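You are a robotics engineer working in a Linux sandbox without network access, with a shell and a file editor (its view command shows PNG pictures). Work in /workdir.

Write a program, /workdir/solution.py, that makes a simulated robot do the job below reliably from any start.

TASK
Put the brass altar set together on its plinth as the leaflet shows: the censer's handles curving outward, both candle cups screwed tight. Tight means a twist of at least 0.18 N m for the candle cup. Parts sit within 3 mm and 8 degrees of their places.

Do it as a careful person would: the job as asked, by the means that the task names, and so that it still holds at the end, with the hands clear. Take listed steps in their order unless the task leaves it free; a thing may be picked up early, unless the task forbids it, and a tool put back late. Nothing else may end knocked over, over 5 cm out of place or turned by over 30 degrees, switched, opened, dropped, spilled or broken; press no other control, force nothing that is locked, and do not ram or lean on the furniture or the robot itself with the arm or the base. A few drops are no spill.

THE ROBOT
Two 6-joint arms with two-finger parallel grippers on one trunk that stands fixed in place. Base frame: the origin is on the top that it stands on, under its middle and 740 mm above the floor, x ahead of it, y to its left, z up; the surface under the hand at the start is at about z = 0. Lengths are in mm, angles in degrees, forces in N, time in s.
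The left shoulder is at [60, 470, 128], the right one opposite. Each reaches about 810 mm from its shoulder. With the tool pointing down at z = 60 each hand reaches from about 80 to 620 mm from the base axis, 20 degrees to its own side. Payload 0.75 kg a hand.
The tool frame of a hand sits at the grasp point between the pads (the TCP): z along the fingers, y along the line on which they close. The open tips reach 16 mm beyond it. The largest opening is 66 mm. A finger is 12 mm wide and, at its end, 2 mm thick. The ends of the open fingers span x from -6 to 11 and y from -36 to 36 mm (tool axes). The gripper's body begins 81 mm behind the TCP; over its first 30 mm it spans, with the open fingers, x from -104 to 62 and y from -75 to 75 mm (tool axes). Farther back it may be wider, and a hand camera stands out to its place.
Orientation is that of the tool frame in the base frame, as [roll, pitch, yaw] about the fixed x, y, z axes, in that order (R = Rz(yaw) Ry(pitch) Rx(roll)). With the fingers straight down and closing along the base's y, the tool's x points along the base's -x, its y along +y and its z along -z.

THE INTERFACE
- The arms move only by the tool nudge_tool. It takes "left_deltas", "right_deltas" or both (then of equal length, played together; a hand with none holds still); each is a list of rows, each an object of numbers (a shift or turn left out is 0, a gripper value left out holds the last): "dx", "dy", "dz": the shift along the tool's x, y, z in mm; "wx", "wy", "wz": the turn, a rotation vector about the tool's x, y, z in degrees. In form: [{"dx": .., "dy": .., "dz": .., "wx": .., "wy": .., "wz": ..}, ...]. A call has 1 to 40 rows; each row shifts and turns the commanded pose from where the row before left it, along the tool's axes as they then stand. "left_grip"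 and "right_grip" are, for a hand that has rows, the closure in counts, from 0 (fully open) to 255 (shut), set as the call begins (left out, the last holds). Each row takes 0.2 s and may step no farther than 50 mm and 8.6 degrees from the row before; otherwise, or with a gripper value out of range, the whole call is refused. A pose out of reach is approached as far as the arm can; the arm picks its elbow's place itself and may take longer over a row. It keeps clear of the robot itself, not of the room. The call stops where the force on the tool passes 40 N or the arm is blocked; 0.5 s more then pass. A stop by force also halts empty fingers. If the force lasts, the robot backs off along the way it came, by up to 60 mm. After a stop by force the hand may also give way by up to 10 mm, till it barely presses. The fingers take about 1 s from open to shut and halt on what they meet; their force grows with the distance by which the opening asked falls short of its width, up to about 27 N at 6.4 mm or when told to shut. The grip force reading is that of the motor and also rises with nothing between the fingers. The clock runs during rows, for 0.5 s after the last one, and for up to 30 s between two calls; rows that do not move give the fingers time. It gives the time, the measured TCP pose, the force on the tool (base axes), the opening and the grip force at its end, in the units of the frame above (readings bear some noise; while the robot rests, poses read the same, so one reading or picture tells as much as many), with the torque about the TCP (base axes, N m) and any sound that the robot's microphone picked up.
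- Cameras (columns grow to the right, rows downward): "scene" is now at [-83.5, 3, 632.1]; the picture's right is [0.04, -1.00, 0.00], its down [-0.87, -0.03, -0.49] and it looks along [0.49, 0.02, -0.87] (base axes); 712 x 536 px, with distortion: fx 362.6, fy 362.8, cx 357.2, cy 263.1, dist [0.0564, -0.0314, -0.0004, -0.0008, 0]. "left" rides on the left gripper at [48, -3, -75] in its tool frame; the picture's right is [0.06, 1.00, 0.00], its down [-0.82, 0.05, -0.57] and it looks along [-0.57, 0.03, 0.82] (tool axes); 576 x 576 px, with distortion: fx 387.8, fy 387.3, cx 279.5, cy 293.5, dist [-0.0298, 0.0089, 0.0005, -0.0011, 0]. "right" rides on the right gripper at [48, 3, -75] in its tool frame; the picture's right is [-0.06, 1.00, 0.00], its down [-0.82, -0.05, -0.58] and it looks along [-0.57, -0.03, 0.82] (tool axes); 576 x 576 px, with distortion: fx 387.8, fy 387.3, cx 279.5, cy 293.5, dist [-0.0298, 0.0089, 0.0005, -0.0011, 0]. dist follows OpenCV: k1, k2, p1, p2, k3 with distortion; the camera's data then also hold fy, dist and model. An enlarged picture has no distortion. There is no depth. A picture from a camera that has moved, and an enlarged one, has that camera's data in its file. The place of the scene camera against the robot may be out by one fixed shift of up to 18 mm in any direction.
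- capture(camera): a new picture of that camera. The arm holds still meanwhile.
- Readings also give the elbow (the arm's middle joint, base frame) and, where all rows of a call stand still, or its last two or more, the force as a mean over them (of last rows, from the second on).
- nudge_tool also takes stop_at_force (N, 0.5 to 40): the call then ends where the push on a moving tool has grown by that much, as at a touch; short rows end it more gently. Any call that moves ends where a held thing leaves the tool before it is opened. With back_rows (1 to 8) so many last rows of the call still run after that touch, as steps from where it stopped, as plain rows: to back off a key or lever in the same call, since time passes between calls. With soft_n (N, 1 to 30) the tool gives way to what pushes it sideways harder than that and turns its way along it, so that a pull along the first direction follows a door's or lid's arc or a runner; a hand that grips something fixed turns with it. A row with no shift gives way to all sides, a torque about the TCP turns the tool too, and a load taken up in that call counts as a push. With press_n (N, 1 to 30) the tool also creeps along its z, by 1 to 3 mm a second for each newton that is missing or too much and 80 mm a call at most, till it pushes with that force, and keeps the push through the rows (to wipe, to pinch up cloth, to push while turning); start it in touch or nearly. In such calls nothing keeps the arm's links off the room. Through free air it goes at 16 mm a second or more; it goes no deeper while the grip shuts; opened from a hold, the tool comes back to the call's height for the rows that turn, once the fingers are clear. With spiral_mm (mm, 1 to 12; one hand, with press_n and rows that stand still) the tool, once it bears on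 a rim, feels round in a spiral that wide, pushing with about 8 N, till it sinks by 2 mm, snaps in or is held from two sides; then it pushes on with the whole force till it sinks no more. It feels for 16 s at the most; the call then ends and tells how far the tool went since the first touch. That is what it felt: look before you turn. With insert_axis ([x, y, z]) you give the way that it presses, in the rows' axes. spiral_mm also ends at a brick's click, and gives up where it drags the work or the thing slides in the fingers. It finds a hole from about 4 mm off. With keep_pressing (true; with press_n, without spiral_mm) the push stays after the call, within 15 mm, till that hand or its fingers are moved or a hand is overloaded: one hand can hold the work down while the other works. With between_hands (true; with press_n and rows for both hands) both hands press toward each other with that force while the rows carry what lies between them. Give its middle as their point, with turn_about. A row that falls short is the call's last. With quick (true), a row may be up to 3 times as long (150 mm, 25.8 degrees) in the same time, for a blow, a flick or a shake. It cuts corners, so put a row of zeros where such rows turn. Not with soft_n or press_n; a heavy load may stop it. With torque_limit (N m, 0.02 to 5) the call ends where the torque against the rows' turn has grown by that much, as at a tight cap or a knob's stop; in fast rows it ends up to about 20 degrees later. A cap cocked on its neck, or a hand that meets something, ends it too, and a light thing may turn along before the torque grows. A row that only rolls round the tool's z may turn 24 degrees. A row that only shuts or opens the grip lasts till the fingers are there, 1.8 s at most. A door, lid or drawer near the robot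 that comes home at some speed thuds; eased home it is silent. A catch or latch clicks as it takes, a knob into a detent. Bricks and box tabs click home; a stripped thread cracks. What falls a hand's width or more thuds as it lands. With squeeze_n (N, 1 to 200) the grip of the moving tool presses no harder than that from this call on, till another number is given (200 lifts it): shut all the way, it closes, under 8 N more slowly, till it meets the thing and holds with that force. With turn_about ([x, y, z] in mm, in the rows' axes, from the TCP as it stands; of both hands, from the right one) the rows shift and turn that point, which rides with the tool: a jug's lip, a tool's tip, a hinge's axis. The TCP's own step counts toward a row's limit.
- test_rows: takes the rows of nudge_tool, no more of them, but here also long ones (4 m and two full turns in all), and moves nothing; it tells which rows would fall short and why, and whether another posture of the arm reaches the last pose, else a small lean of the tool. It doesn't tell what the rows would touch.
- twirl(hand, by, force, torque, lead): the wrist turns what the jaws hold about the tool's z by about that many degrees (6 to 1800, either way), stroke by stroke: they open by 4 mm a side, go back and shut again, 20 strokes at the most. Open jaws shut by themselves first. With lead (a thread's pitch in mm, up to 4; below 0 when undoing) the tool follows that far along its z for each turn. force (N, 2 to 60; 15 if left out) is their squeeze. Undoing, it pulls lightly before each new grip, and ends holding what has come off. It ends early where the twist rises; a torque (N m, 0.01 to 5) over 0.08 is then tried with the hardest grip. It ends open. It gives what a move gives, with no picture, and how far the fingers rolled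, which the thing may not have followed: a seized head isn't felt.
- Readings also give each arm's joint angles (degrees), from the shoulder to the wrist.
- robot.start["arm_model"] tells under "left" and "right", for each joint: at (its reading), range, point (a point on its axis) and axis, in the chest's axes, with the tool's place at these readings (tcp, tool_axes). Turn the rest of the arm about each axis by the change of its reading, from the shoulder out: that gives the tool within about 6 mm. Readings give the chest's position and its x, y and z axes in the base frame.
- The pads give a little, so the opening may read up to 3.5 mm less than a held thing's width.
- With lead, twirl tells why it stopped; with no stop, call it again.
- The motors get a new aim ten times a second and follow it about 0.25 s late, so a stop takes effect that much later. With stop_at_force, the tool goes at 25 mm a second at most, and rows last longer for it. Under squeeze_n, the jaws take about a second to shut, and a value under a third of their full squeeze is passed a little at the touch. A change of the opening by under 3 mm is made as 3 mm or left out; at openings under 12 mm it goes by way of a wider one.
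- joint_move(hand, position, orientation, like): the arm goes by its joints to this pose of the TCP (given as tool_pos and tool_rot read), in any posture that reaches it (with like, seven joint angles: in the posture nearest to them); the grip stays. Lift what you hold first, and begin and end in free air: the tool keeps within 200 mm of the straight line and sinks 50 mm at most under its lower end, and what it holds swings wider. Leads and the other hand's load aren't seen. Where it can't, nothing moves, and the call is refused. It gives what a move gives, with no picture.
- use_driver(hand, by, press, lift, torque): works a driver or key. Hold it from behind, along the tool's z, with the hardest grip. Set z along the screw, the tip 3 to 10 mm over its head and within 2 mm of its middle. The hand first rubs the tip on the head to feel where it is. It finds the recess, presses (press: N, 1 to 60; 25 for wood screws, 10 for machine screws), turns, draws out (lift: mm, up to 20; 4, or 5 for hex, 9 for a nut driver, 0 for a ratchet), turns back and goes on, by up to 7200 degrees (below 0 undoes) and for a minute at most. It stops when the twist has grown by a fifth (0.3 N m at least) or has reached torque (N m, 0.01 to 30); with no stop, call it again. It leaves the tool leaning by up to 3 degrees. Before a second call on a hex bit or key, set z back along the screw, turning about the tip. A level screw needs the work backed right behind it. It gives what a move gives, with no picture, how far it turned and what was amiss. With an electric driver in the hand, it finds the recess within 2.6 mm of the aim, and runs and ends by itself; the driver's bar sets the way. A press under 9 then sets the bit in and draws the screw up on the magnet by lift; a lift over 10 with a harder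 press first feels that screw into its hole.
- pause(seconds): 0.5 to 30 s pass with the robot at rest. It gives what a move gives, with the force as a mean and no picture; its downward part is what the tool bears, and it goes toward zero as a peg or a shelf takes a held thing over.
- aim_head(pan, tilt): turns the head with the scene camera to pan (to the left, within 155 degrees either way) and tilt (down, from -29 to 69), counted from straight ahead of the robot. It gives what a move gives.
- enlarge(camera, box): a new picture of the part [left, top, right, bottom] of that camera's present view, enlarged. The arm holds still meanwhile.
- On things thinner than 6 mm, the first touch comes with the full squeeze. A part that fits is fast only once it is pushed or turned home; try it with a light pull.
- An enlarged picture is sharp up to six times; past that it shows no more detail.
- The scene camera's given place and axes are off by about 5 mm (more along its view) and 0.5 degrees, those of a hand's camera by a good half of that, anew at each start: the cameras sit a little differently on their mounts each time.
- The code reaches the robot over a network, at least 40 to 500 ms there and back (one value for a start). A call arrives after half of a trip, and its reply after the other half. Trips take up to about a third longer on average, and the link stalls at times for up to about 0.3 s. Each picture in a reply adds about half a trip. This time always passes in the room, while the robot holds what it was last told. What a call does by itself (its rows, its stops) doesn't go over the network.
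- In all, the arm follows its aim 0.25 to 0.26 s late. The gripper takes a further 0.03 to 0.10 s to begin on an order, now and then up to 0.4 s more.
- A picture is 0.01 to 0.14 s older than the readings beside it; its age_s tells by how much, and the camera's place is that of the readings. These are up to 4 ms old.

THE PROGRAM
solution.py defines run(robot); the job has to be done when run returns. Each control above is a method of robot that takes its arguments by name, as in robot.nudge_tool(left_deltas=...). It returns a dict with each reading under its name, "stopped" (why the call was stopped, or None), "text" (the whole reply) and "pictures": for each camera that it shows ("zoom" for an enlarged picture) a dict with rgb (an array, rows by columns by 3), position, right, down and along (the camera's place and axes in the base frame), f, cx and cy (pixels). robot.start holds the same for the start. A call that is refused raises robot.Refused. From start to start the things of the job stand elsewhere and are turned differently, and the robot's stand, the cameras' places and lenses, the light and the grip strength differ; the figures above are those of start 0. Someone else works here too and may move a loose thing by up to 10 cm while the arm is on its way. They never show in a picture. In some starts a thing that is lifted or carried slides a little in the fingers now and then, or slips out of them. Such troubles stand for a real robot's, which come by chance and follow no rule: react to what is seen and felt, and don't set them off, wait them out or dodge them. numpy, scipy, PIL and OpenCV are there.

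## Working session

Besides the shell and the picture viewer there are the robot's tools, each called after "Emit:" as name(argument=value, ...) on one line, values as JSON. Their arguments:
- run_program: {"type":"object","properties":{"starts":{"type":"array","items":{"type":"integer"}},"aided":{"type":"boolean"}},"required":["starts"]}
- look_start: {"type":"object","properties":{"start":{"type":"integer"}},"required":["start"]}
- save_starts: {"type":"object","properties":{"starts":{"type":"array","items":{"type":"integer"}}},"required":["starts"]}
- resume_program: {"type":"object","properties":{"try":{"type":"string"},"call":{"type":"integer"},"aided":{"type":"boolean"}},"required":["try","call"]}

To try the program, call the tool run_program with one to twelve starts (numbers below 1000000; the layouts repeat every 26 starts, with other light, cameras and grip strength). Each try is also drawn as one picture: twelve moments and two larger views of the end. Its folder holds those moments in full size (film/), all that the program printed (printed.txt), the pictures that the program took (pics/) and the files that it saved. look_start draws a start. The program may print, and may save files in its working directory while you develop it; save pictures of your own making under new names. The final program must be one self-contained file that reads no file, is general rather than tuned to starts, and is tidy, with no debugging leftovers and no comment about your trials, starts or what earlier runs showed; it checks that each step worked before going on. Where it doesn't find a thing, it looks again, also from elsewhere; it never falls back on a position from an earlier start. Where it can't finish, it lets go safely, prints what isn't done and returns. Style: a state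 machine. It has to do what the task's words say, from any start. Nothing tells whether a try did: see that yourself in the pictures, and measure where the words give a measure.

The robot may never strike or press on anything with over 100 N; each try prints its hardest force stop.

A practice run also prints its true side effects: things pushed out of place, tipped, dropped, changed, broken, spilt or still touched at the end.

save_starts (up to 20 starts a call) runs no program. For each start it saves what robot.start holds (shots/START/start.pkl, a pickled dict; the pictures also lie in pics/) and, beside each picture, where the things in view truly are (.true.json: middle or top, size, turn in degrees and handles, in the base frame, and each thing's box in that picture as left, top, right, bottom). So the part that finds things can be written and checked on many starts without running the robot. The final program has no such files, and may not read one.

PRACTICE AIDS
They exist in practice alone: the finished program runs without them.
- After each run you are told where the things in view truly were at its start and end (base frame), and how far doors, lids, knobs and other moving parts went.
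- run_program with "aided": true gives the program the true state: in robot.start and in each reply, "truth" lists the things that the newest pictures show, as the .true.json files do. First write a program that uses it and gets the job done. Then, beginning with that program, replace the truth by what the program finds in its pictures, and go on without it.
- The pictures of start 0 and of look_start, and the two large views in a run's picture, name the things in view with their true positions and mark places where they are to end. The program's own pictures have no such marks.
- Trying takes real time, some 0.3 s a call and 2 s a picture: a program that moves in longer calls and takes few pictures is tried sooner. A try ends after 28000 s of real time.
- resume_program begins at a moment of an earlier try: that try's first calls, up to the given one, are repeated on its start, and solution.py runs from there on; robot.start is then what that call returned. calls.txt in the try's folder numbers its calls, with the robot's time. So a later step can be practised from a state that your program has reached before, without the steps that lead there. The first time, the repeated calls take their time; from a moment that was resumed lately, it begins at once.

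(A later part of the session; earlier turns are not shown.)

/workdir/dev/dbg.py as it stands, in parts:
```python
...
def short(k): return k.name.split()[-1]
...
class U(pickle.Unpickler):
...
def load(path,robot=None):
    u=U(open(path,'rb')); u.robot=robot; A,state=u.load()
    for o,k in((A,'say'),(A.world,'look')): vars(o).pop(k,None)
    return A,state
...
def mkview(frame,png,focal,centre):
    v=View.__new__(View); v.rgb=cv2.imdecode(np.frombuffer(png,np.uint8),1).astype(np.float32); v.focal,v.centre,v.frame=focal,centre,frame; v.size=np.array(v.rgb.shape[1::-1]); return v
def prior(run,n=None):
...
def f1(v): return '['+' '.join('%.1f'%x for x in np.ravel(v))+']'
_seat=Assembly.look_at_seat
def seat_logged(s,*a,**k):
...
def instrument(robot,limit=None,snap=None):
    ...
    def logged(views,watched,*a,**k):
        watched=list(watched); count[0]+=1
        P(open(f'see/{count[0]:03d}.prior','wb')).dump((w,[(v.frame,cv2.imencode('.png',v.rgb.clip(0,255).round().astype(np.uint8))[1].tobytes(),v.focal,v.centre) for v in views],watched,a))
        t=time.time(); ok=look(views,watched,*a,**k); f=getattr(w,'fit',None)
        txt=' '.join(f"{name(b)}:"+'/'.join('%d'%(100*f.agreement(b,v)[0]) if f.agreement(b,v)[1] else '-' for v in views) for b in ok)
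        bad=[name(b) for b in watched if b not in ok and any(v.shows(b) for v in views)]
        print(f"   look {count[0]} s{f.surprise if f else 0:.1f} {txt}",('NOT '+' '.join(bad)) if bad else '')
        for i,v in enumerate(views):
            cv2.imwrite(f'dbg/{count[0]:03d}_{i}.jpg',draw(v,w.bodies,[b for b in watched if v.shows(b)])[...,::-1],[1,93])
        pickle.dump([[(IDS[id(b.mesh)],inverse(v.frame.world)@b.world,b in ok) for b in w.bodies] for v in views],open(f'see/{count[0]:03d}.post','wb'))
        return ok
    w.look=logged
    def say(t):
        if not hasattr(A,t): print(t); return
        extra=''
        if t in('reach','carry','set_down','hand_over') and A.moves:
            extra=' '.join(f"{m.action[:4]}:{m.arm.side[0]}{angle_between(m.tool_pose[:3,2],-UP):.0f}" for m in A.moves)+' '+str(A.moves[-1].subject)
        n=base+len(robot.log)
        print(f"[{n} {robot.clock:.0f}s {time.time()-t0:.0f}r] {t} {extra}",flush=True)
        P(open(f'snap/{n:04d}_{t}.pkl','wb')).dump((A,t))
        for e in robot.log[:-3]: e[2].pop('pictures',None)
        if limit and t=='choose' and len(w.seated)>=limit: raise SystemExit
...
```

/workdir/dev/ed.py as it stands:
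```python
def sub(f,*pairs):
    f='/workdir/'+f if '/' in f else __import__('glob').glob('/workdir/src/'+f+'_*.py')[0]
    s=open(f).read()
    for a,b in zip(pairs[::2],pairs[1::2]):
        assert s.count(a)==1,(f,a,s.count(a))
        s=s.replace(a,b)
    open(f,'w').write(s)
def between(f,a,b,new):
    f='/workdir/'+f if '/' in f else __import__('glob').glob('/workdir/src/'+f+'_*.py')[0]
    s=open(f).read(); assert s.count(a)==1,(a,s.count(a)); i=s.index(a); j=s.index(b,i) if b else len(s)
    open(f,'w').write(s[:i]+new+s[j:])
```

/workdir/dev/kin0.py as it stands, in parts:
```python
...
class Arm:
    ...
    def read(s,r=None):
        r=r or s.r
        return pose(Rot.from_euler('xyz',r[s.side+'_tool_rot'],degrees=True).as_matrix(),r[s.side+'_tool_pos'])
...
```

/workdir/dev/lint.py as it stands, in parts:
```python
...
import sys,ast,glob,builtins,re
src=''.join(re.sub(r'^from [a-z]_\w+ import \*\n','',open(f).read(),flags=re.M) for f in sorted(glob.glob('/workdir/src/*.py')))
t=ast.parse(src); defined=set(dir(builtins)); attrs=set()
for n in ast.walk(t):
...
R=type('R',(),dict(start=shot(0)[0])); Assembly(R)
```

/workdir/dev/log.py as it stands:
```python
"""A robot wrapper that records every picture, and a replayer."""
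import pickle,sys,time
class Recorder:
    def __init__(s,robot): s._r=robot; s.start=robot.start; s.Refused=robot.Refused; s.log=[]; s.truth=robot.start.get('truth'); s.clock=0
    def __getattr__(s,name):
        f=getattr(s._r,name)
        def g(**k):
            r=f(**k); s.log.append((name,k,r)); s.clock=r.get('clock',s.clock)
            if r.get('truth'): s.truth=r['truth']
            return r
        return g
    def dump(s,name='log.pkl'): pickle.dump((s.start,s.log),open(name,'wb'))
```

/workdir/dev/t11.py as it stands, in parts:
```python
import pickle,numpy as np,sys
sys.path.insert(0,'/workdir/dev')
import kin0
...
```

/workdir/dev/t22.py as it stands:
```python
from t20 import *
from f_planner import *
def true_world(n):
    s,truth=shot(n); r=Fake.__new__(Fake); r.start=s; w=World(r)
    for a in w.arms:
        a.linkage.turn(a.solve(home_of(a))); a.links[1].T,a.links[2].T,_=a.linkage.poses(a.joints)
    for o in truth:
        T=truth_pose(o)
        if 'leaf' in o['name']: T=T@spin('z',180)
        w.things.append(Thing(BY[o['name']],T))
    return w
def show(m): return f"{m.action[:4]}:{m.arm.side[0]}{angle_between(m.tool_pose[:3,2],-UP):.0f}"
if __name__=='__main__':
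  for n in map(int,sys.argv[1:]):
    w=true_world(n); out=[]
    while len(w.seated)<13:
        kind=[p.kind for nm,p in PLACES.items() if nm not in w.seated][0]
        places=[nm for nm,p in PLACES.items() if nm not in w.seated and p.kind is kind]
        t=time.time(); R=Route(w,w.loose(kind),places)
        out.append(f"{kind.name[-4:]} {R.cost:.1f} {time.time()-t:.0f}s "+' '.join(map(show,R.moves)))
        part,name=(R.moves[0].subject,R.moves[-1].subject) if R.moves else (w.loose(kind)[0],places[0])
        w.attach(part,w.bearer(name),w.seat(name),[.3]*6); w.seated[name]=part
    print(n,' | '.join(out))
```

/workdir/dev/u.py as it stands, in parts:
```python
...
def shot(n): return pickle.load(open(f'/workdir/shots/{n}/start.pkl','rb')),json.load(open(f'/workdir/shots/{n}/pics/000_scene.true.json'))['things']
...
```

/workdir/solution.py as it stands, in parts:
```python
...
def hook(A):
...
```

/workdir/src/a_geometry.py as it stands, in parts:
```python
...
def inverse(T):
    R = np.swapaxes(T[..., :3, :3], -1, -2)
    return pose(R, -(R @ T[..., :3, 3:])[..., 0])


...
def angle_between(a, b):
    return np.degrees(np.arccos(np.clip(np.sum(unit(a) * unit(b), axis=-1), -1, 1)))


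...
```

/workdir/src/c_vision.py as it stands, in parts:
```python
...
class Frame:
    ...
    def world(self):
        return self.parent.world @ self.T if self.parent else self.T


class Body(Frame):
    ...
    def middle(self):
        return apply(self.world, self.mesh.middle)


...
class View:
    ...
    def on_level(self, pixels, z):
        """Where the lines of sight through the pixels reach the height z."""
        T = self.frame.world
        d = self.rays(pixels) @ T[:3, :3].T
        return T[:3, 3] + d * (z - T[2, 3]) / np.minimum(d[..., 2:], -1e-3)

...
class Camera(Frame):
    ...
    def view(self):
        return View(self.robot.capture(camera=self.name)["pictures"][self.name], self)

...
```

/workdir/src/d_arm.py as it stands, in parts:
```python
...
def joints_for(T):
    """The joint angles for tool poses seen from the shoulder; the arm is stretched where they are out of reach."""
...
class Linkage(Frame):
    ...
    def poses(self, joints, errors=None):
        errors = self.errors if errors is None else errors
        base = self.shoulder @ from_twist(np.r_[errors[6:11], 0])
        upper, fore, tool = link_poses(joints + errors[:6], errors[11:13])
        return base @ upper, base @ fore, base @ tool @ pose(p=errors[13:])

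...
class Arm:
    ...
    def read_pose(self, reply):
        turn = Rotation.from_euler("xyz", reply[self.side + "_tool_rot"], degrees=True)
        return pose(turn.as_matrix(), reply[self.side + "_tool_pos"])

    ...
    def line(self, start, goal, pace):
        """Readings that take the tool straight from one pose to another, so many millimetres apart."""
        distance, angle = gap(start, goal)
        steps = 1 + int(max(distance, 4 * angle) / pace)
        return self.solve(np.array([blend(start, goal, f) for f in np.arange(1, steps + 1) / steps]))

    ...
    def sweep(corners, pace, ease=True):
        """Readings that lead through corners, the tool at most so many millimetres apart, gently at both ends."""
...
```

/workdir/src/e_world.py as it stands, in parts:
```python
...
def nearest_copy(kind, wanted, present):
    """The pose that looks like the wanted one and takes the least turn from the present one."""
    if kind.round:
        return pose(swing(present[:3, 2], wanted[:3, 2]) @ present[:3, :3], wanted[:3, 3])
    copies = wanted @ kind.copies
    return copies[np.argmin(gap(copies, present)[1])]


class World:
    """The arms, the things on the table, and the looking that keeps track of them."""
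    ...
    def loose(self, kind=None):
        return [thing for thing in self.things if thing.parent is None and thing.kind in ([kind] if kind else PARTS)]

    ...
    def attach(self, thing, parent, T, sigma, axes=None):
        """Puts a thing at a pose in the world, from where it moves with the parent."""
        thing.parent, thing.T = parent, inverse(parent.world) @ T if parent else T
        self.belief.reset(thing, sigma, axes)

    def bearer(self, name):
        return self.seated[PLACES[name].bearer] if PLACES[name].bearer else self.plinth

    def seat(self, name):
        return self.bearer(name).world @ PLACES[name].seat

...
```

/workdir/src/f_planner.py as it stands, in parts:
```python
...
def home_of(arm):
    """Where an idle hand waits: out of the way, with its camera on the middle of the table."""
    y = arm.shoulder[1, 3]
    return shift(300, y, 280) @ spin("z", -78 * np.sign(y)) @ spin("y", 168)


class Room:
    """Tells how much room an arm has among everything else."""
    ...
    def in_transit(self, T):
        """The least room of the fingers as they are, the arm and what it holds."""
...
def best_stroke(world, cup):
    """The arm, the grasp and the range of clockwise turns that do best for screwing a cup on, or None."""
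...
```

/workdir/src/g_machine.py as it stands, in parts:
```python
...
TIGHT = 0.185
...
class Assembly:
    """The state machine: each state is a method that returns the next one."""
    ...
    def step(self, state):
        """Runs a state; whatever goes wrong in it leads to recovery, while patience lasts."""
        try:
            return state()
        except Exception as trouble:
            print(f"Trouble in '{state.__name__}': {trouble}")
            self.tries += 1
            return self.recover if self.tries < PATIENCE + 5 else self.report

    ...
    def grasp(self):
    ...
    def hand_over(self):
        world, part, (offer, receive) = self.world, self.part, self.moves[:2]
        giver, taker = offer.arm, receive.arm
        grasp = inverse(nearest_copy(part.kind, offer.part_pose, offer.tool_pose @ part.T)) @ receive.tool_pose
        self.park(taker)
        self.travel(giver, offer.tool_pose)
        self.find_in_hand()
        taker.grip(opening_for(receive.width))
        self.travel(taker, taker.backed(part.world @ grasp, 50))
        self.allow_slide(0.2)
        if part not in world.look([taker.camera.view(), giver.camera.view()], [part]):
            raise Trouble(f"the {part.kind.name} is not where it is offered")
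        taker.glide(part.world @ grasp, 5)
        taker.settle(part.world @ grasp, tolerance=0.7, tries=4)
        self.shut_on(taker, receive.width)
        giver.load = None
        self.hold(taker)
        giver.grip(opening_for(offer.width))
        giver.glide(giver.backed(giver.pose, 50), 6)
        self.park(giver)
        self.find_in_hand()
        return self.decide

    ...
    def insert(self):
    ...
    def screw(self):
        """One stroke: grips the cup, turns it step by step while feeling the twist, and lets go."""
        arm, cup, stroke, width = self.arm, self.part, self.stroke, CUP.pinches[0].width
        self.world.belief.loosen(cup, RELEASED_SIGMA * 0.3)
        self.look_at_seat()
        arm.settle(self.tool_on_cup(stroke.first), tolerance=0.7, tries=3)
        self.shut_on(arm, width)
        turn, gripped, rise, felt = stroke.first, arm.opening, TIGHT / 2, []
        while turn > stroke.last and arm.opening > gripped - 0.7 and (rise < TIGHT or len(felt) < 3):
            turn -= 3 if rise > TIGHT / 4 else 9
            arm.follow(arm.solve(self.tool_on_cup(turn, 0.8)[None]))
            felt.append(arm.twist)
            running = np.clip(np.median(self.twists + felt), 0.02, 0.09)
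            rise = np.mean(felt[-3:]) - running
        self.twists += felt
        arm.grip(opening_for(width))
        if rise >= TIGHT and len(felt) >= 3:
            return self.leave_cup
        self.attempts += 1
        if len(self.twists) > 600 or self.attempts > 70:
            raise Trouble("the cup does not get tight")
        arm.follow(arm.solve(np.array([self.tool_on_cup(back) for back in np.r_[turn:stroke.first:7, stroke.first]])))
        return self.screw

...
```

```bash
cd /workdir; cat > /tmp/e2.py <<'E'
import sys; sys.path.insert(0,'/workdir/dev')
from ed import *
sub('g','inverse(nearest_copy(part.kind, offer.part_pose, offer.tool_pose @ part.T)) @ receive.tool_pose','inverse(offer.tool_pose @ part.T) @ receive.tool_pose',
'(rise < TIGHT or len(felt) < 3)','(rise < TIGHT or len(felt) < 2)','if rise >= TIGHT and len(felt) >= 3:','if rise >= TIGHT and len(felt) >= 2:','PATIENCE + 5','PATIENCE + 12')
sub('dev/dbg.py',"((A,'say'),(A.world,'look'))","((A,'step'),(A.world,'look'))",
"f=getattr(w,'fit',None)","f=FIT[0]",
"_seat=Assembly","""FIT=[None]; _fit=Fit.__init__
def fit_logged(s,*a,**k): FIT[0]=s; _fit(s,*a,**k)
Fit.__init__=fit_logged
_ident=World.identify
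def ident_logged(s,view,blob,kinds):
    t=_ident(s,view,blob,kinds)
    print('   found',f"{short(t.kind)} q{t.quality:.2f} {f1(t.middle)} tilt {angle_between(t.world[:3,2],UP):.0f}" if t else f'nothing at {f1(view.on_level(blob.mean(0),20))} n{len(blob)}'); return t
World.identify=ident_logged
_forget=World.forget
def forget_logged(s,t): print('   forget',short(t.kind),f1(t.middle)); _forget(s,t)
World.forget=forget_logged
_shut=Assembly.shut_on
def shut_logged(s,arm,width):
    try: _shut(s,arm,width)
    finally: print('      shut',arm.opening,'of',width,'force',arm.reply[arm.side+'_grasp_force'])
Assembly.shut_on=shut_logged
_seat=Assembly""",
"v.focal,v.centre,v.frame=focal,centre,frame","v.focal,v.centre,v.frame,v.camera=focal,centre,frame,frame")
between('dev/dbg.py','    def say(t):',None,'''    seq=A.seq=[]
    def step(fn):
        t=fn.__name__; extra=''
        if t in('reach','carry','set_down','hand_over') and A.moves:
            extra=' '.join(f"{m.action[:4]}:{m.arm.side[0]}{angle_between(m.tool_pose[:3,2],-UP):.0f}" for m in A.moves)+' '+str(A.moves[-1].subject)
        n=base+len(robot.log)
        print(f"[{n} {robot.clock:.0f}s {time.time()-t0:.0f}r] {t} {extra}",flush=True)
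        P(open(f'snap/{n:04d}_{t}.pkl','wb')).dump((A,t))
        for e in robot.log[:-3]: e[2].pop('pictures',None)
        if limit and t=='choose' and len(w.seated)>=limit: raise SystemExit
        k=len(A.twists)
        def guarded():
            try: return fn()
            except Trouble as e: seq.append(f'!{n}:{t}:{str(e)[:70]}'); raise
            except Exception as e: traceback.print_exc(file=sys.stdout,limit=-4); seq.append(f'!!{n}:{t}:{e!r}'[:100]); raise
        guarded.__name__=t
        nxt=Assembly.step(A,guarded)
        if t=='screw': print('      twist',' '.join('%d'%round(100*x) for x in A.twists[k:]))
        if t=='reach_for_cup' and A.stroke: print('      stroke',A.stroke.arm.side,'lean %.0f'%angle_between(A.stroke.grasp[:3,2],-UP),A.stroke.first,A.stroke.last)
        if t in('search','set_down') or t=='reach' and nxt==A.survey or t=='insert' and A.attempts in(3,6,9): seq.append(f'{n}:{t}')
        if t=='leave_cup': seq.append('tw'+'/'.join('%d'%round(100*x) for x in[np.median(A.twists)]+A.twists[-3:]))
        return nxt
    A.step=step
    return A,robot,state
def run(robot,limit=None,snap=None,hook=None,quiet=1):
    out=sys.stdout; sys.stdout=open('trace.txt','w')
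    A,robot,state=instrument(robot,limit,glob.glob('/workdir/runs/'+snap)[0] if snap else None)
    try:
        if hook: state=hook(A) or state
        state=getattr(A,state or 'begin')
        while state: state=A.step(state)
    except SystemExit: pass
    except Exception: traceback.print_exc(file=sys.stdout,limit=-4)
    pickle.dump([(n,k,{x:y for x,y in r.items() if x!='pictures'}) for n,k,r in robot.log],open('log.pkl','wb'))
    sys.stdout.close(); sys.stdout=out
    print('; '.join(A.seq)[:900])
    for l in open('trace.txt').readlines()[-quiet:]: print(l.rstrip()[:160])
''')
E
python /tmp/e2.py; python dev/lint.py x; ls runs/014_start0 runs/014_start0/pics | head -30; du -sh runs; df -h /workdir | tail -1
cat > dev/t23.py <<'E'
"""Offline: the stroke planner on every layout, and the blind way home."""
from t22 import *
for n in range(26):
    w=true_world(n); out=[]
    s,_=shot(n)
    for a in w.arms:
        j=joints_for(inverse(a.shoulder)@a.read_pose(s)); T=a.linkage.poses(j)[2]; R=Room(w,a)
        P=a.linkage.poses(a.sweep([j,*a.line(T,home_of(a),100)],30))[2]; out.append('%.0f'%min(R.in_transit(p) for p in P))
    for name,p in PLACES.items():
        part=w.loose(p.kind)[0]; w.attach(part,w.bearer(name),w.seat(name),[.3]*6); w.seated[name]=part
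    for name in('first cup','second cup'):
        t=time.time(); k=best_stroke(w,w.seated[name])
        out.append(f"{w.seated[name].middle[:2].round()} "+(f"{k.arm.side[0]} lean {angle_between(k.grasp[:3,2],-UP):.0f} sweep {k.first-k.last}" if k else 'NONE'))
    print(n,*out)
E
cd dev; time python t23.py
```

```text
undefined set()
no attr set()
unused [] []
long ['    bent_bar([((5.7, 16), (-5.7, 16)), (', '    "brass", lathe([(3.2, 12), (3.2, 1.1', 'UPPER_LINK = Mesh("black", stack([(z, -3', '            found += [Guess(evidence.mat', '            needed = np.minimum(margin, ', '        return Move(batch["action"], bat', '        views = [camera.closeup(world.pl']
runs/014_start0:
calls.txt
dbg
film
film.png
log.pkl
pics
printed.txt
see
snap
solution.py
trace.txt

runs/014_start0/pics:
000_left.json
000_left.png
000_right.json
000_right.png
000_scene.json
000_scene.png
008_scene.json
008_scene.png
009_zoom.json
009_zoom.png
010_zoom.json
010_zoom.png
011_zoom.json
011_zoom.png
012_zoom.json
012_zoom.png
865M	runs
/dev/vda        252G  2.4G   79G   3% /
0 25 25 [420. 235.] l lean 0 sweep 240 [420. -35.] r lean 20 sweep 140
1 25 25 [431. 196.] l lean 0 sweep 240 [435. -74.] r lean 10 sweep 160
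2 25 25 [420. 235.] l lean 0 sweep 240 [420. -35.] r lean 20 sweep 140
3 25 25 [401. 270.] l lean 0 sweep 240 [405.   0.] l lean 30 sweep 130
4 25 25 [452. 232.] l lean 0 sweep 240 [456. -38.] r lean 30 sweep 120
5 25 25 [426. 257.] l lean 0 sweep 240 [412. -13.] r lean 30 sweep 130
6 25 25 [353. 256.] l lean 0 sweep 240 [335. -14.] r lean 0 sweep 240
7 25 25 [276. 267.] l lean 0 sweep 240 [308.  -1.] l lean 0 sweep 240
8 25 25 [421. -16.] r lean 30 sweep 130 [425. 254.] l lean 0 sweep 240
9 25 25 [447. 260.] l lean 0 sweep 240 [465. -10.] r lean 30 sweep 90
10 25 25 [425. 224.] l lean 0 sweep 240 [425. -46.] r lean 20 sweep 140
11 25 25 [395. 226.] l lean 0 sweep 240 [381. -44.] r lean 0 sweep 240
12 25 25 [452. 212.] l lean 0 sweep 240 [456. -58.] r lean 20 sweep 120
13 25 25 [364. 294.] l lean 0 sweep 240 [350.  24.] l lean 0 sweep 240
14 25 25 [425. 232.] l lean 0 sweep 240 [421. -38.] r lean 20 sweep 140
15 25 25 [388. 254.] l lean 0 sweep 240 [374. -16.] r lean 20 sweep 150
16 25 25 [413. 152.] l lean 0 sweep 240 [ 423. -118.] r lean 0 sweep 240
17 25 25 [405. 247.] l lean 0 sweep 240 [409. -23.] r lean 20 sweep 130
18 25 25 [373. 253.] l lean 0 sweep 240 [349. -15.] r lean 0 sweep 240
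19 25 25 [397. 186.] l lean 0 sweep 240 [383. -84.] r lean 0 sweep 240
20 25 25 [418. 232.] l lean 0 sweep 240 [418. -38.] r lean 20 sweep 140
21 25 25 [468. 203.] l lean 0 sweep 240 [450. -67.] r lean 20 sweep 140
22 25 25 [411. 270.] l lean 0 sweep 240 [397.   0.] l lean 30 sweep 130
23 25 25 [413. 292.] l lean 0 sweep 240 [385.  24.] l lean 20 sweep 150
24 25 25 [474. 229.] l lean 0 sweep 240 [436. -39.] r lean 20 sweep 120
25 25 25 [370. 185.] l lean 0 sweep 240 [370. -85.] r lean 0 sweep 240
real	0m15.180s
user	0m15.286s
sys	0m0.051s
```

```bash
cd /workdir; cat > dev/stub.py <<'E'
import sys; sys.path.insert(0,'/workdir/dev')
import dbg
def run(robot): dbg.run(robot)
E
cp dev/stub.py solution.py
cat > build.py <<'E'
"""Joins src/*.py into solution.py."""
import glob,re
text=''.join(re.sub(r'^from [a-z]_\w+ import \*\n','',open(f).read(),flags=re.M) for f in sorted(glob.glob('/workdir/src/*.py')))
open('/workdir/solution.py','w').write(text); compile(text,'solution.py','exec'); print(len(text.splitlines()),'lines')
E
```

```text
(no output)
```

Emit:
run_program(starts=[1,3,5,6])

```text
start 1: the program ran to its end; ended at 1078 s after 526 calls; force stops 2, the hardest at 49 N; side effects: brass handle1 is still touched; picture: runs/017_start1/film.png
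truly, at the start (base frame, mm): altar plinth middle [433.0, 61.0, 15.0], turned -89.0 degrees; censer stand middle [110.0, 127.0, 19.0], turned 45.0 degrees; censer bowl middle [196.0, 0.0, 36.0], turned 147.0 degrees; censer lid middle [510.0, 345.0, 31.0], turned -144.0 degrees; censer handle middle [328.0, 95.0, 6.0], turned 91.0 degrees; candlestick foot middle [280.0, 185.0, 55.0], turned 120.0 degrees; candlestick stem middle [299.0, 362.0, 28.0], turned 48.0 degrees; drip dish middle [170.0, 221.0, 8.0], turned 103.0 degrees; censer handle middle [464.0, -353.0, 6.0], turned -74.0 degrees; candlestick foot middle [336.0, -199.0, 55.0], turned -148.0 degrees; candlestick stem middle [331.0, 309.0, 28.0], turned 1.0 degrees; drip dish middle [279.0, -289.0, 8.0], turned -173.0 degrees; candle cup middle [211.0, 366.0, 13.0], turned -12.0 degrees; candle cup middle [283.0, -95.0, 13.0], turned 102.0 degrees; handle block middle [415.0, -230.0, 12.0], turned -90.0 degrees; altar set leaflet middle [616.0, 52.0, 133.0], turned -88.0 degrees
truly, at the end (base frame, mm): altar plinth middle [433.0, 61.0, 15.0], turned -89.0 degrees; censer stand middle [433.0, 61.0, 43.0], turned 91.0 degrees; censer bowl middle [433.0, 61.0, 86.0], turned 91.0 degrees; censer lid middle [433.0, 62.0, 146.0], turned -89.0 degrees; censer handle middle [175.0, -15.0, 369.0], turned 152.0 degrees; candlestick foot middle [432.0, 196.0, 79.0], turned 91.0 degrees; candlestick stem middle [299.0, 362.0, 28.0], turned 48.0 degrees; drip dish middle [170.0, 221.0, 8.0], turned 103.0 degrees; censer handle middle [464.0, -353.0, 6.0], turned -74.0 degrees; candlestick foot middle [434.0, -74.0, 79.0], turned 91.0 degrees; candlestick stem middle [331.0, 309.0, 28.0], turned 1.0 degrees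; drip dish middle [279.0, -289.0, 8.0], turned -173.0 degrees; candle cup middle [211.0, 366.0, 13.0], turned -12.0 degrees; candle cup middle [283.0, -95.0, 13.0], turned 102.0 degrees
!240:grasp:the right arm was stopped: stopped in row 5 (right hand): the force on; !260:hand_over:the fingers have not closed on the censer handle; 280:set_down; !293:reach:the right arm has not followed its way; !313:hand_over:the fingers have not closed on the censer handle; !333:hand_over:the censer handle is not where it is offered; !347:hand_over:the left arm has not followed its way; 368:set_down; !378:reach:the right arm has not followed its way; !396:hand_over:the right arm has not followed its way; !409:hand_over:the censer handle is not where it is offered; 424:set_down; !442:grasp:the right arm was stopped: stopped in row 8 (right hand): the force on; !461:hand_over:the right arm has not followed its way; !469:survey:no clear way for the right arm; !472:survey:no clear way for the right arm; !475:survey:no clear way for the right arm; !478:survey:no clear way for the right arm
Not done: first handle, second handle, first stem, second stem, first dish, second dish, first cup, second cup

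start 3: the program ran to its end; ended at 946 s after 549 calls; force stops 0; side effects: none; picture: runs/017_start3/film.png
truly, at the start (base frame, mm): altar plinth middle [403.0, 135.0, 15.0], turned -89.0 degrees; censer stand middle [277.0, 316.0, 19.0], turned 82.0 degrees; censer bowl middle [264.0, 181.0, 36.0], turned -111.0 degrees; censer lid middle [459.0, 421.0, 31.0], turned 1.0 degrees; censer handle middle [601.0, -219.0, 6.0], turned 140.0 degrees; candlestick foot middle [185.0, 327.0, 55.0], turned -151.0 degrees; candlestick stem middle [463.0, 552.0, 28.0], turned -55.0 degrees; drip dish middle [266.0, 449.0, 8.0], turned 76.0 degrees; censer handle middle [173.0, 19.0, 6.0], turned 160.0 degrees; candlestick foot middle [380.0, -212.0, 55.0], turned -123.0 degrees; candlestick stem middle [64.0, -54.0, 28.0], turned -22.0 degrees; drip dish middle [385.0, -122.0, 8.0], turned 18.0 degrees; candle cup middle [353.0, 470.0, 13.0], turned -51.0 degrees; candle cup middle [295.0, -143.0, 13.0], turned 4.0 degrees; handle block middle [465.0, -130.0, 12.0], turned -90.0 degrees
truly, at the end (base frame, mm): altar plinth middle [403.0, 135.0, 15.0], turned -89.0 degrees; censer stand middle [402.0, 134.0, 43.0], turned 91.0 degrees; censer bowl middle [532.0, 195.0, 28.0], turned 48.0 degrees; censer lid middle [590.0, 144.0, 18.0], turned 40.0 degrees; censer handle middle [601.0, -219.0, 6.0], turned 140.0 degrees; candlestick foot middle [453.0, 245.0, 30.0], turned 151.0 degrees; candlestick stem middle [463.0, 552.0, 28.0], turned -55.0 degrees; drip dish middle [266.0, 449.0, 8.0], turned 76.0 degrees; censer handle middle [217.0, 84.0, 6.0], turned 4.0 degrees; candlestick foot middle [404.0, 0.0, 79.0], turned -179.0 degrees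; candlestick stem middle [64.0, -54.0, 28.0], turned -22.0 degrees; drip dish middle [385.0, -122.0, 8.0], turned 18.0 degrees; candle cup middle [353.0, 470.0, 13.0], turned -51.0 degrees; candle cup middle [295.0, -143.0, 13.0], turned 4.0 degrees
260:set_down; !445:align:the censer bowl is not where it should be; !456:carry:no clear way for the left arm; !462:carry:no clear way for the left arm; !468:carry:no clear way for the left arm; !474:carry:no clear way for the left arm; !480:carry:no clear way for the left arm; !487:align:the censer handle is not where it should be; !497:carry:no clear way for the left arm; !503:carry:no clear way for the left arm; !509:carry:no clear way for the left arm; !515:carry:no clear way for the left arm; !521:carry:no clear way for the left arm; 528:set_down
Not done: first handle, second handle, first stem, second stem, first dish, second dish, first cup, second cup

start 5: the program ran to its end; ended at 817 s after 470 calls; force stops 0; side effects: none; picture: runs/017_start5/film.png
truly, at the start (base frame, mm): altar plinth middle [419.0, 122.0, 15.0], turned -93.0 degrees; censer stand middle [241.0, 175.0, 19.0], turned -13.0 degrees; censer bowl middle [245.0, 51.0, 36.0], turned -168.0 degrees; censer lid middle [410.0, 527.0, 31.0], turned -154.0 degrees; censer handle middle [521.0, 41.0, 6.0], turned -1.0 degrees; candlestick foot middle [416.0, 394.0, 55.0], turned 26.0 degrees; candlestick stem middle [186.0, 378.0, 28.0], turned 159.0 degrees; drip dish middle [148.0, 256.0, 8.0], turned -15.0 degrees; censer handle middle [566.0, -282.0, 6.0], turned 65.0 degrees; candlestick foot middle [287.0, -204.0, 55.0], turned 108.0 degrees; candlestick stem middle [390.0, -121.0, 28.0], turned 158.0 degrees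; drip dish middle [355.0, -312.0, 8.0], turned 88.0 degrees; candle cup middle [573.0, 455.0, 13.0], turned -163.0 degrees; candle cup middle [443.0, -324.0, 13.0], turned 111.0 degrees; handle block middle [465.0, -180.0, 12.0], turned -90.0 degrees
truly, at the end (base frame, mm): altar plinth middle [419.0, 122.0, 15.0], turned -93.0 degrees; censer stand middle [419.0, 122.0, 43.0], turned 87.0 degrees; censer bowl middle [418.0, 123.0, 86.0], turned -92.0 degrees; censer lid middle [418.0, 123.0, 146.0], turned 88.0 degrees; censer handle middle [521.0, 41.0, 6.0], turned -1.0 degrees; candlestick foot middle [427.0, 256.0, 79.0], turned -3.0 degrees; candlestick stem middle [186.0, 378.0, 28.0], turned 159.0 degrees; drip dish middle [148.0, 256.0, 8.0], turned -15.0 degrees; censer handle middle [420.0, 193.0, 122.0], turned 88.0 degrees; candlestick foot middle [412.0, -12.0, 79.0], turned 87.0 degrees; candlestick stem middle [390.0, -121.0, 28.0], turned 158.0 degrees; drip dish middle [355.0, -312.0, 8.0], turned 88.0 degrees; candle cup middle [573.0, 455.0, 13.0], turned -163.0 degrees; candle cup middle [443.0, -324.0, 13.0], turned 111.0 degrees; handle block middle [465.0, -180.0, 12.0], turned -90.0 degrees
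283:search; 289:search; 294:search; 299:search; 304:search; 311:search; 318:search; 325:search; 332:search; 339:search; 346:search; 353:search; 358:search; 363:search; 368:search; 373:search; 380:search; 387:search; 394:search; 401:search; 408:search; 415:search; 422:search; 427:search; 432:search; 437:search; 442:search; 449:search; 456:search; 463:search
Not done: first handle, first stem, second stem, first dish, second dish, first cup, second cup

start 6: the program ran to its end; ended at 497 s after 297 calls; force stops 7, the hardest at 48 N; side effects: none; picture: runs/017_start6/film.png
truly, at the start (base frame, mm): altar plinth middle [344.0, 121.0, 15.0], turned -94.0 degrees; censer stand middle [211.0, 198.0, 19.0], turned 179.0 degrees; censer bowl middle [138.0, -41.0, 36.0], turned -81.0 degrees; censer lid middle [398.0, 489.0, 31.0], turned 55.0 degrees; censer handle middle [263.0, -219.0, 6.0], turned -71.0 degrees; candlestick foot middle [267.0, 370.0, 55.0], turned 34.0 degrees; candlestick stem middle [135.0, 175.0, 28.0], turned -124.0 degrees; drip dish middle [29.0, 321.0, 8.0], turned -45.0 degrees; censer handle middle [361.0, -116.0, 6.0], turned -78.0 degrees; candlestick foot middle [498.0, -177.0, 55.0], turned 18.0 degrees; candlestick stem middle [83.0, -161.0, 28.0], turned -138.0 degrees; drip dish middle [237.0, -349.0, 8.0], turned -19.0 degrees; candle cup middle [234.0, 51.0, 13.0], turned 52.0 degrees; candle cup middle [274.0, -134.0, 13.0], turned 46.0 degrees; handle block middle [400.0, -169.0, 12.0], turned -74.0 degrees; altar set leaflet middle [567.0, 155.0, 133.0], turned -92.0 degrees
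truly, at the end (base frame, mm): altar plinth middle [344.0, 121.0, 15.0], turned -94.0 degrees; censer stand middle [211.0, 198.0, 19.0], turned 179.0 degrees; censer bowl middle [138.0, -41.0, 36.0], turned -81.0 degrees; censer lid middle [398.0, 489.0, 31.0], turned 55.0 degrees; censer handle middle [263.0, -219.0, 6.0], turned -71.0 degrees; candlestick foot middle [324.0, 381.0, 55.0], turned 37.0 degrees; candlestick stem middle [135.0, 175.0, 28.0], turned -124.0 degrees; drip dish middle [29.0, 321.0, 8.0], turned -45.0 degrees; censer handle middle [361.0, -116.0, 6.0], turned -78.0 degrees; candlestick foot middle [498.0, -177.0, 55.0], turned 18.0 degrees; candlestick stem middle [83.0, -161.0, 28.0], turned -138.0 degrees; drip dish middle [237.0, -349.0, 8.0], turned -19.0 degrees; candle cup middle [234.0, 51.0, 13.0], turned 52.0 degrees; candle cup middle [274.0, -134.0, 13.0], turned 46.0 degrees; handle block middle [400.0, -169.0, 12.0], turned -74.0 degrees; altar set leaflet middle [567.0, 155.0, 133.0], turned -92.0 degrees
!50:grasp:the left arm was stopped: stopped in row 3 (left hand): the force on t; !65:grasp:the fingers have not closed on the candlestick foot; !84:grasp:the fingers have not closed on the candlestick foot; !101:grasp:the left arm was stopped: stopped in row 3 (left hand): the force on t; !116:grasp:the left arm was stopped: stopped in row 14 (left hand): the force on ; !130:grasp:the fingers have not closed on the candlestick foot; !148:grasp:the fingers have not closed on the candlestick foot; !167:grasp:the fingers have not closed on the candlestick foot; !186:grasp:the left arm was stopped: stopped in row 2 (left hand): the force on t; !203:grasp:the left arm was stopped: stopped in row 13 (left hand): the force on ; !217:grasp:the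 fingers have not closed on the candlestick foot; !236:grasp:the fingers have not closed on the candlestick foot; !254:grasp:the left arm was stopped: sto
Not done: first foot, second foot, stand, bowl, lid, first handle, second handle, first stem, second stem, first dish, second dish, first cup, second cup
```

```bash
cd /workdir; head -62 runs/017_start6/trace.txt | cut -c1-200; cat dev/sh.py
```

```text
[0 0s 0r] begin 
   look 1 s3.0 finger:75 finger:50 
   look 2 s5.2 finger:86 NOT finger
   look 3 s3.9 finger:78 finger:87 
   look 4 s4.2 finger:87 NOT finger
[12 21s 13r] survey 
   found plinth q0.99 [346.0 131.0 15.0] tilt 0
   found block q0.92 [402.9 -161.8 12.0] tilt 0
   found bowl q0.80 [141.2 -32.3 36.1] tilt 0
   found stand q0.94 [215.6 209.0 19.0] tilt 1
   found dish q0.83 [31.3 331.0 8.1] tilt 0
   found lid q0.86 [403.2 501.3 30.3] tilt 0
   found dish q0.96 [240.3 -342.8 8.1] tilt 1
   found foot q0.88 [270.0 380.7 54.5] tilt 0
   found handle q0.92 [267.0 -211.7 5.8] tilt 90
   found stem q0.86 [85.6 -153.6 28.0] tilt 0
   found stem q0.88 [137.3 184.1 28.0] tilt 0
   found cup q0.90 [277.8 -126.1 12.9] tilt 76
   found handle q0.90 [365.5 -108.7 5.8] tilt 90
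   found cup q0.93 [237.6 59.8 12.9] tilt 76
   found nothing at [470.8 -166.6 20.0] n65
[29 22s 33r] calibrate 
   look 5 s2.5 plinth:93 block:95 bowl:86 stand:83 foot:69 stem:96 handle:81 NOT dish handle cup cup
[31 36s 37r] calibrate 
   look 6 s4.9 plinth:93 block:96 stand:71 dish:87 foot:100 handle:83 stem:92 cup:100 handle:57 cup:100 NOT bowl stem
[33 41s 41r] calibrate 
   look 7 s5.2 plinth:96 stand:98 foot:93 cup:97 NOT lid
[35 49s 46r] calibrate 
   look 8 s2.5 plinth:74 block:100 bowl:69 lid:85 foot:66 cup:100 handle:62 cup:60 NOT stand stem
[38 61s 53r] calibrate 
   look 9 s2.1 plinth:97 stand:79 foot:87 cup:80 handle:72 cup:91 NOT block lid
[40 66s 56r] calibrate 
   look 10 s6.2 plinth:100 stand:73 dish:78 lid:85 foot:90 stem:96 cup:100 cup:66 NOT bowl handle
   forget leaflet [592.2 -147.3 132.5]
[42 72s 60r] survey 
   look 11 s1.0 plinth:100 
   found nothing at [470.5 -170.9 20.0] n28
[46 79s 66r] choose 
[46 79s 66r] reach take:l0 seat:l0 second foot
   look 12 s2.4 foot:80/85 
[50 88s 72r] grasp 
Trouble in 'grasp': the left arm was stopped: stopped in row 3 (left hand): the force on the tool passed its limit at 48 N (the readings are from after the stop); the commanded pose is now the measure
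[54 96s 77r] recover 
   forget foot [275.5 375.8 54.6]
[57 100s 79r] survey 
   look 13 s0.8 plinth:100 
   found foot q0.87 [277.7 374.4 54.5] tilt 0
[61 108s 85r] choose 
[61 108s 85r] reach take:l0 seat:l0 second foot
   look 14 s1.7 foot:78/85 
[65 113s 89r] grasp 
      shut 22.1 of 6 force 31.6
Trouble in 'grasp': the fingers have not closed on the candlestick foot
[71 123s 95r] recover 
   forget foot [276.7 373.8 54.5]
[75 130s 98r] survey 
   look 15 s0.5 plinth:100 
   found foot q0.87 [286.7 377.8 54.5] tilt 0
   found nothing at [471.0 -170.7 20.0] n28
[80 135s 104r] choose 
[80 135s 104r] reach take:l0 seat:l0 second foot
   look 16 s1.4 foot:77/77 
from u import *
import glob
run=sorted(glob.glob('/workdir/runs/'+sys.argv[1]+'*'))[0]; ims=[]
for a in sys.argv[2:]:
    f=run+'/dbg/%03d_%s.jpg'%(int(a.split('_')[0]),a.split('_')[1] if '_' in a else '0'); ims.append(cv2.imread(f)[...,::-1])
sheet(ims,'/tmp/x.png',min(3,len(ims)),640 if len(ims)>2 else 800,.9)
```

```bash
cd /workdir/dev; python sh.py 017_start6 5 6 8 10 12 12_1
```

```text
(no output)
```

View /tmp/x.png

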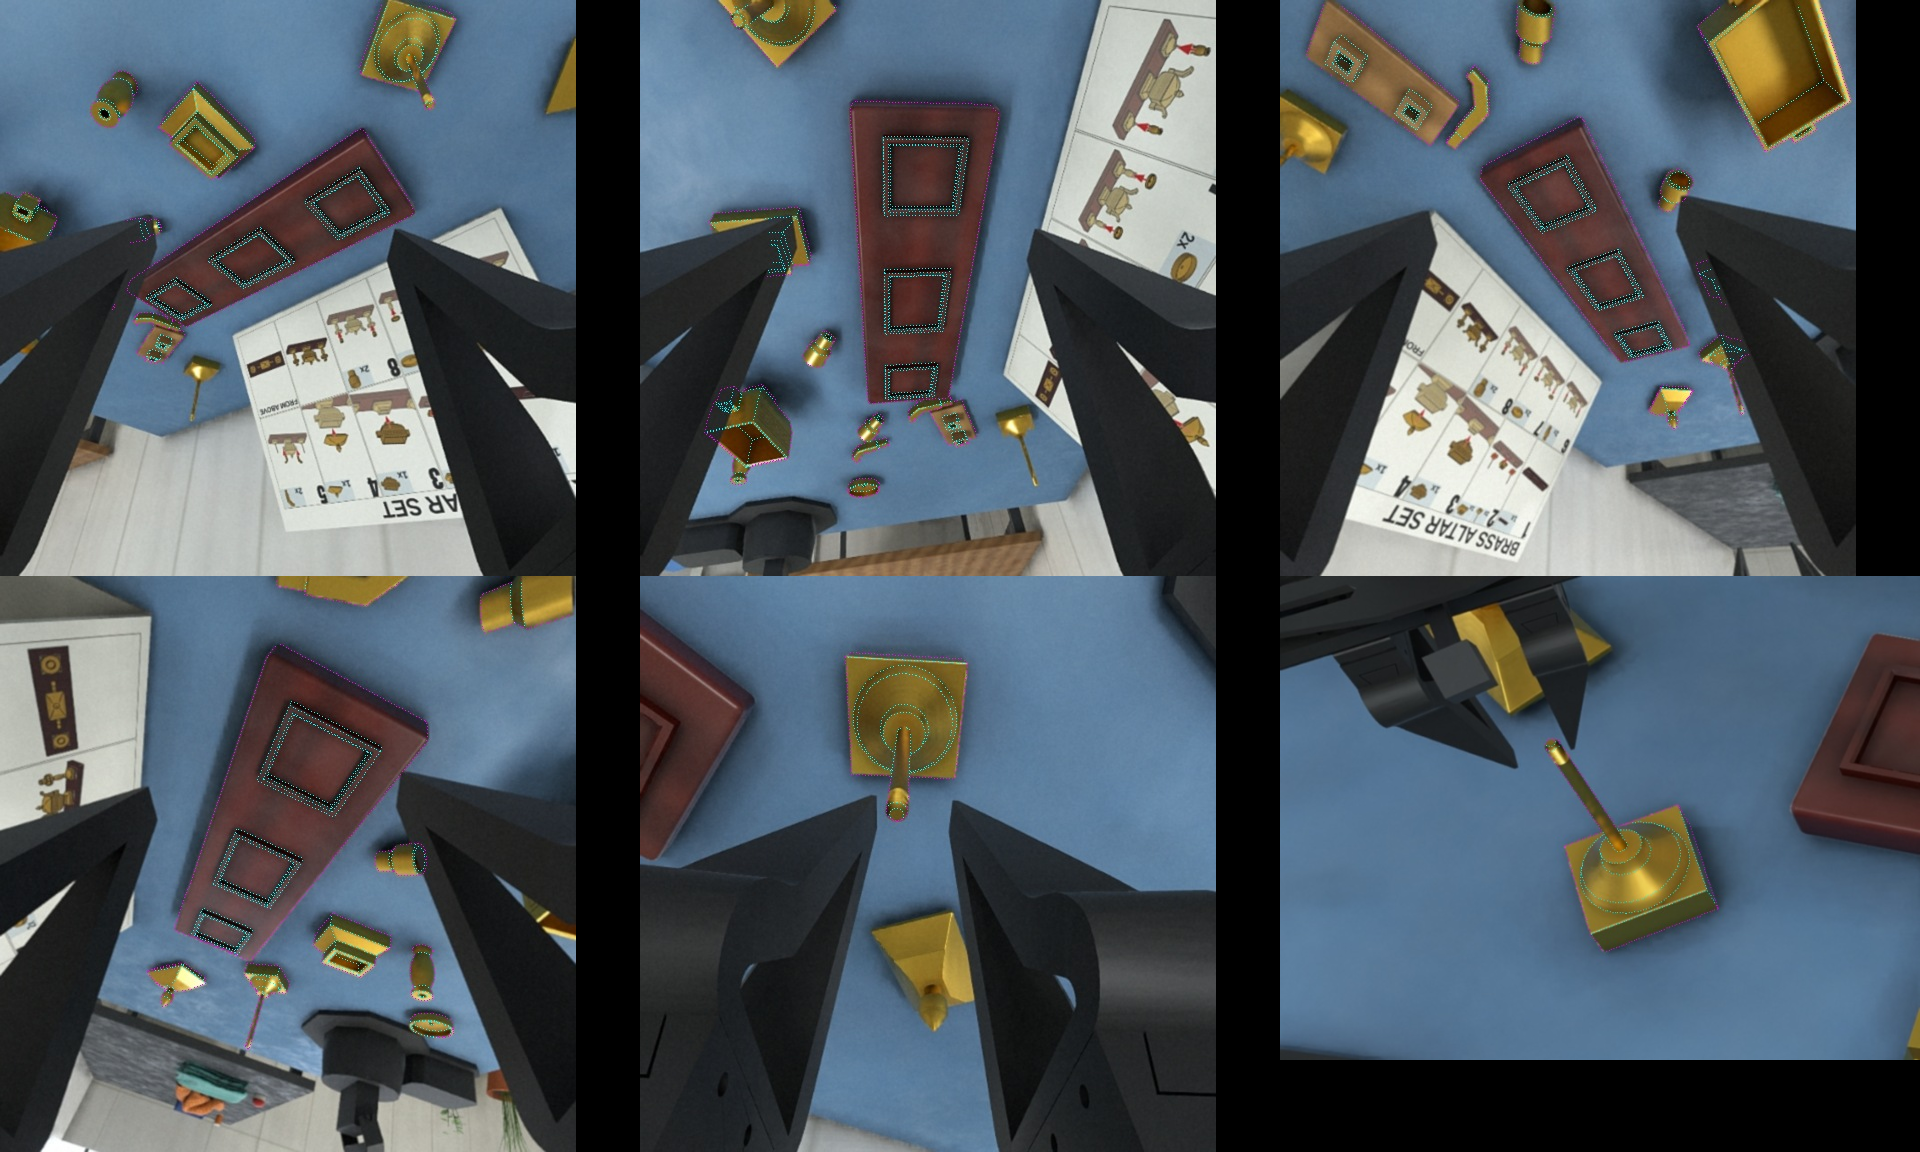

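```bash
cd /workdir/dev; for s in 1 3 5; do sed -n 2,5p ../runs/017_start$s/trace.txt | tr '\n' ' '; echo; grep "forget leaf" ../runs/017_start$s/trace.txt; done; python sh.py 017_start6 1 2 4
```

```text
   look 1 s0.8 finger:78 finger:92     look 2 s0.9 finger:91 finger:87     look 3 s7.3 finger:93 finger:59     look 4 s7.3   
   forget leaflet [638.4 55.0 132.4]
   look 1 s0.9 finger:93 NOT finger    look 2 s9.1 finger:98 finger:100     look 3 s1.8 finger:94 finger:93     look 4 s1.7 finger:100 finger:86  
   forget leaflet [288.0 -611.7 132.5]
   look 1 s1.2 finger:60 finger:96     look 2 s2.6 finger:100 finger:94     look 3 s2.0 finger:91 NOT finger    look 4 s2.7 finger:100 finger:96  
   forget leaflet [675.4 90.0 132.4]
```

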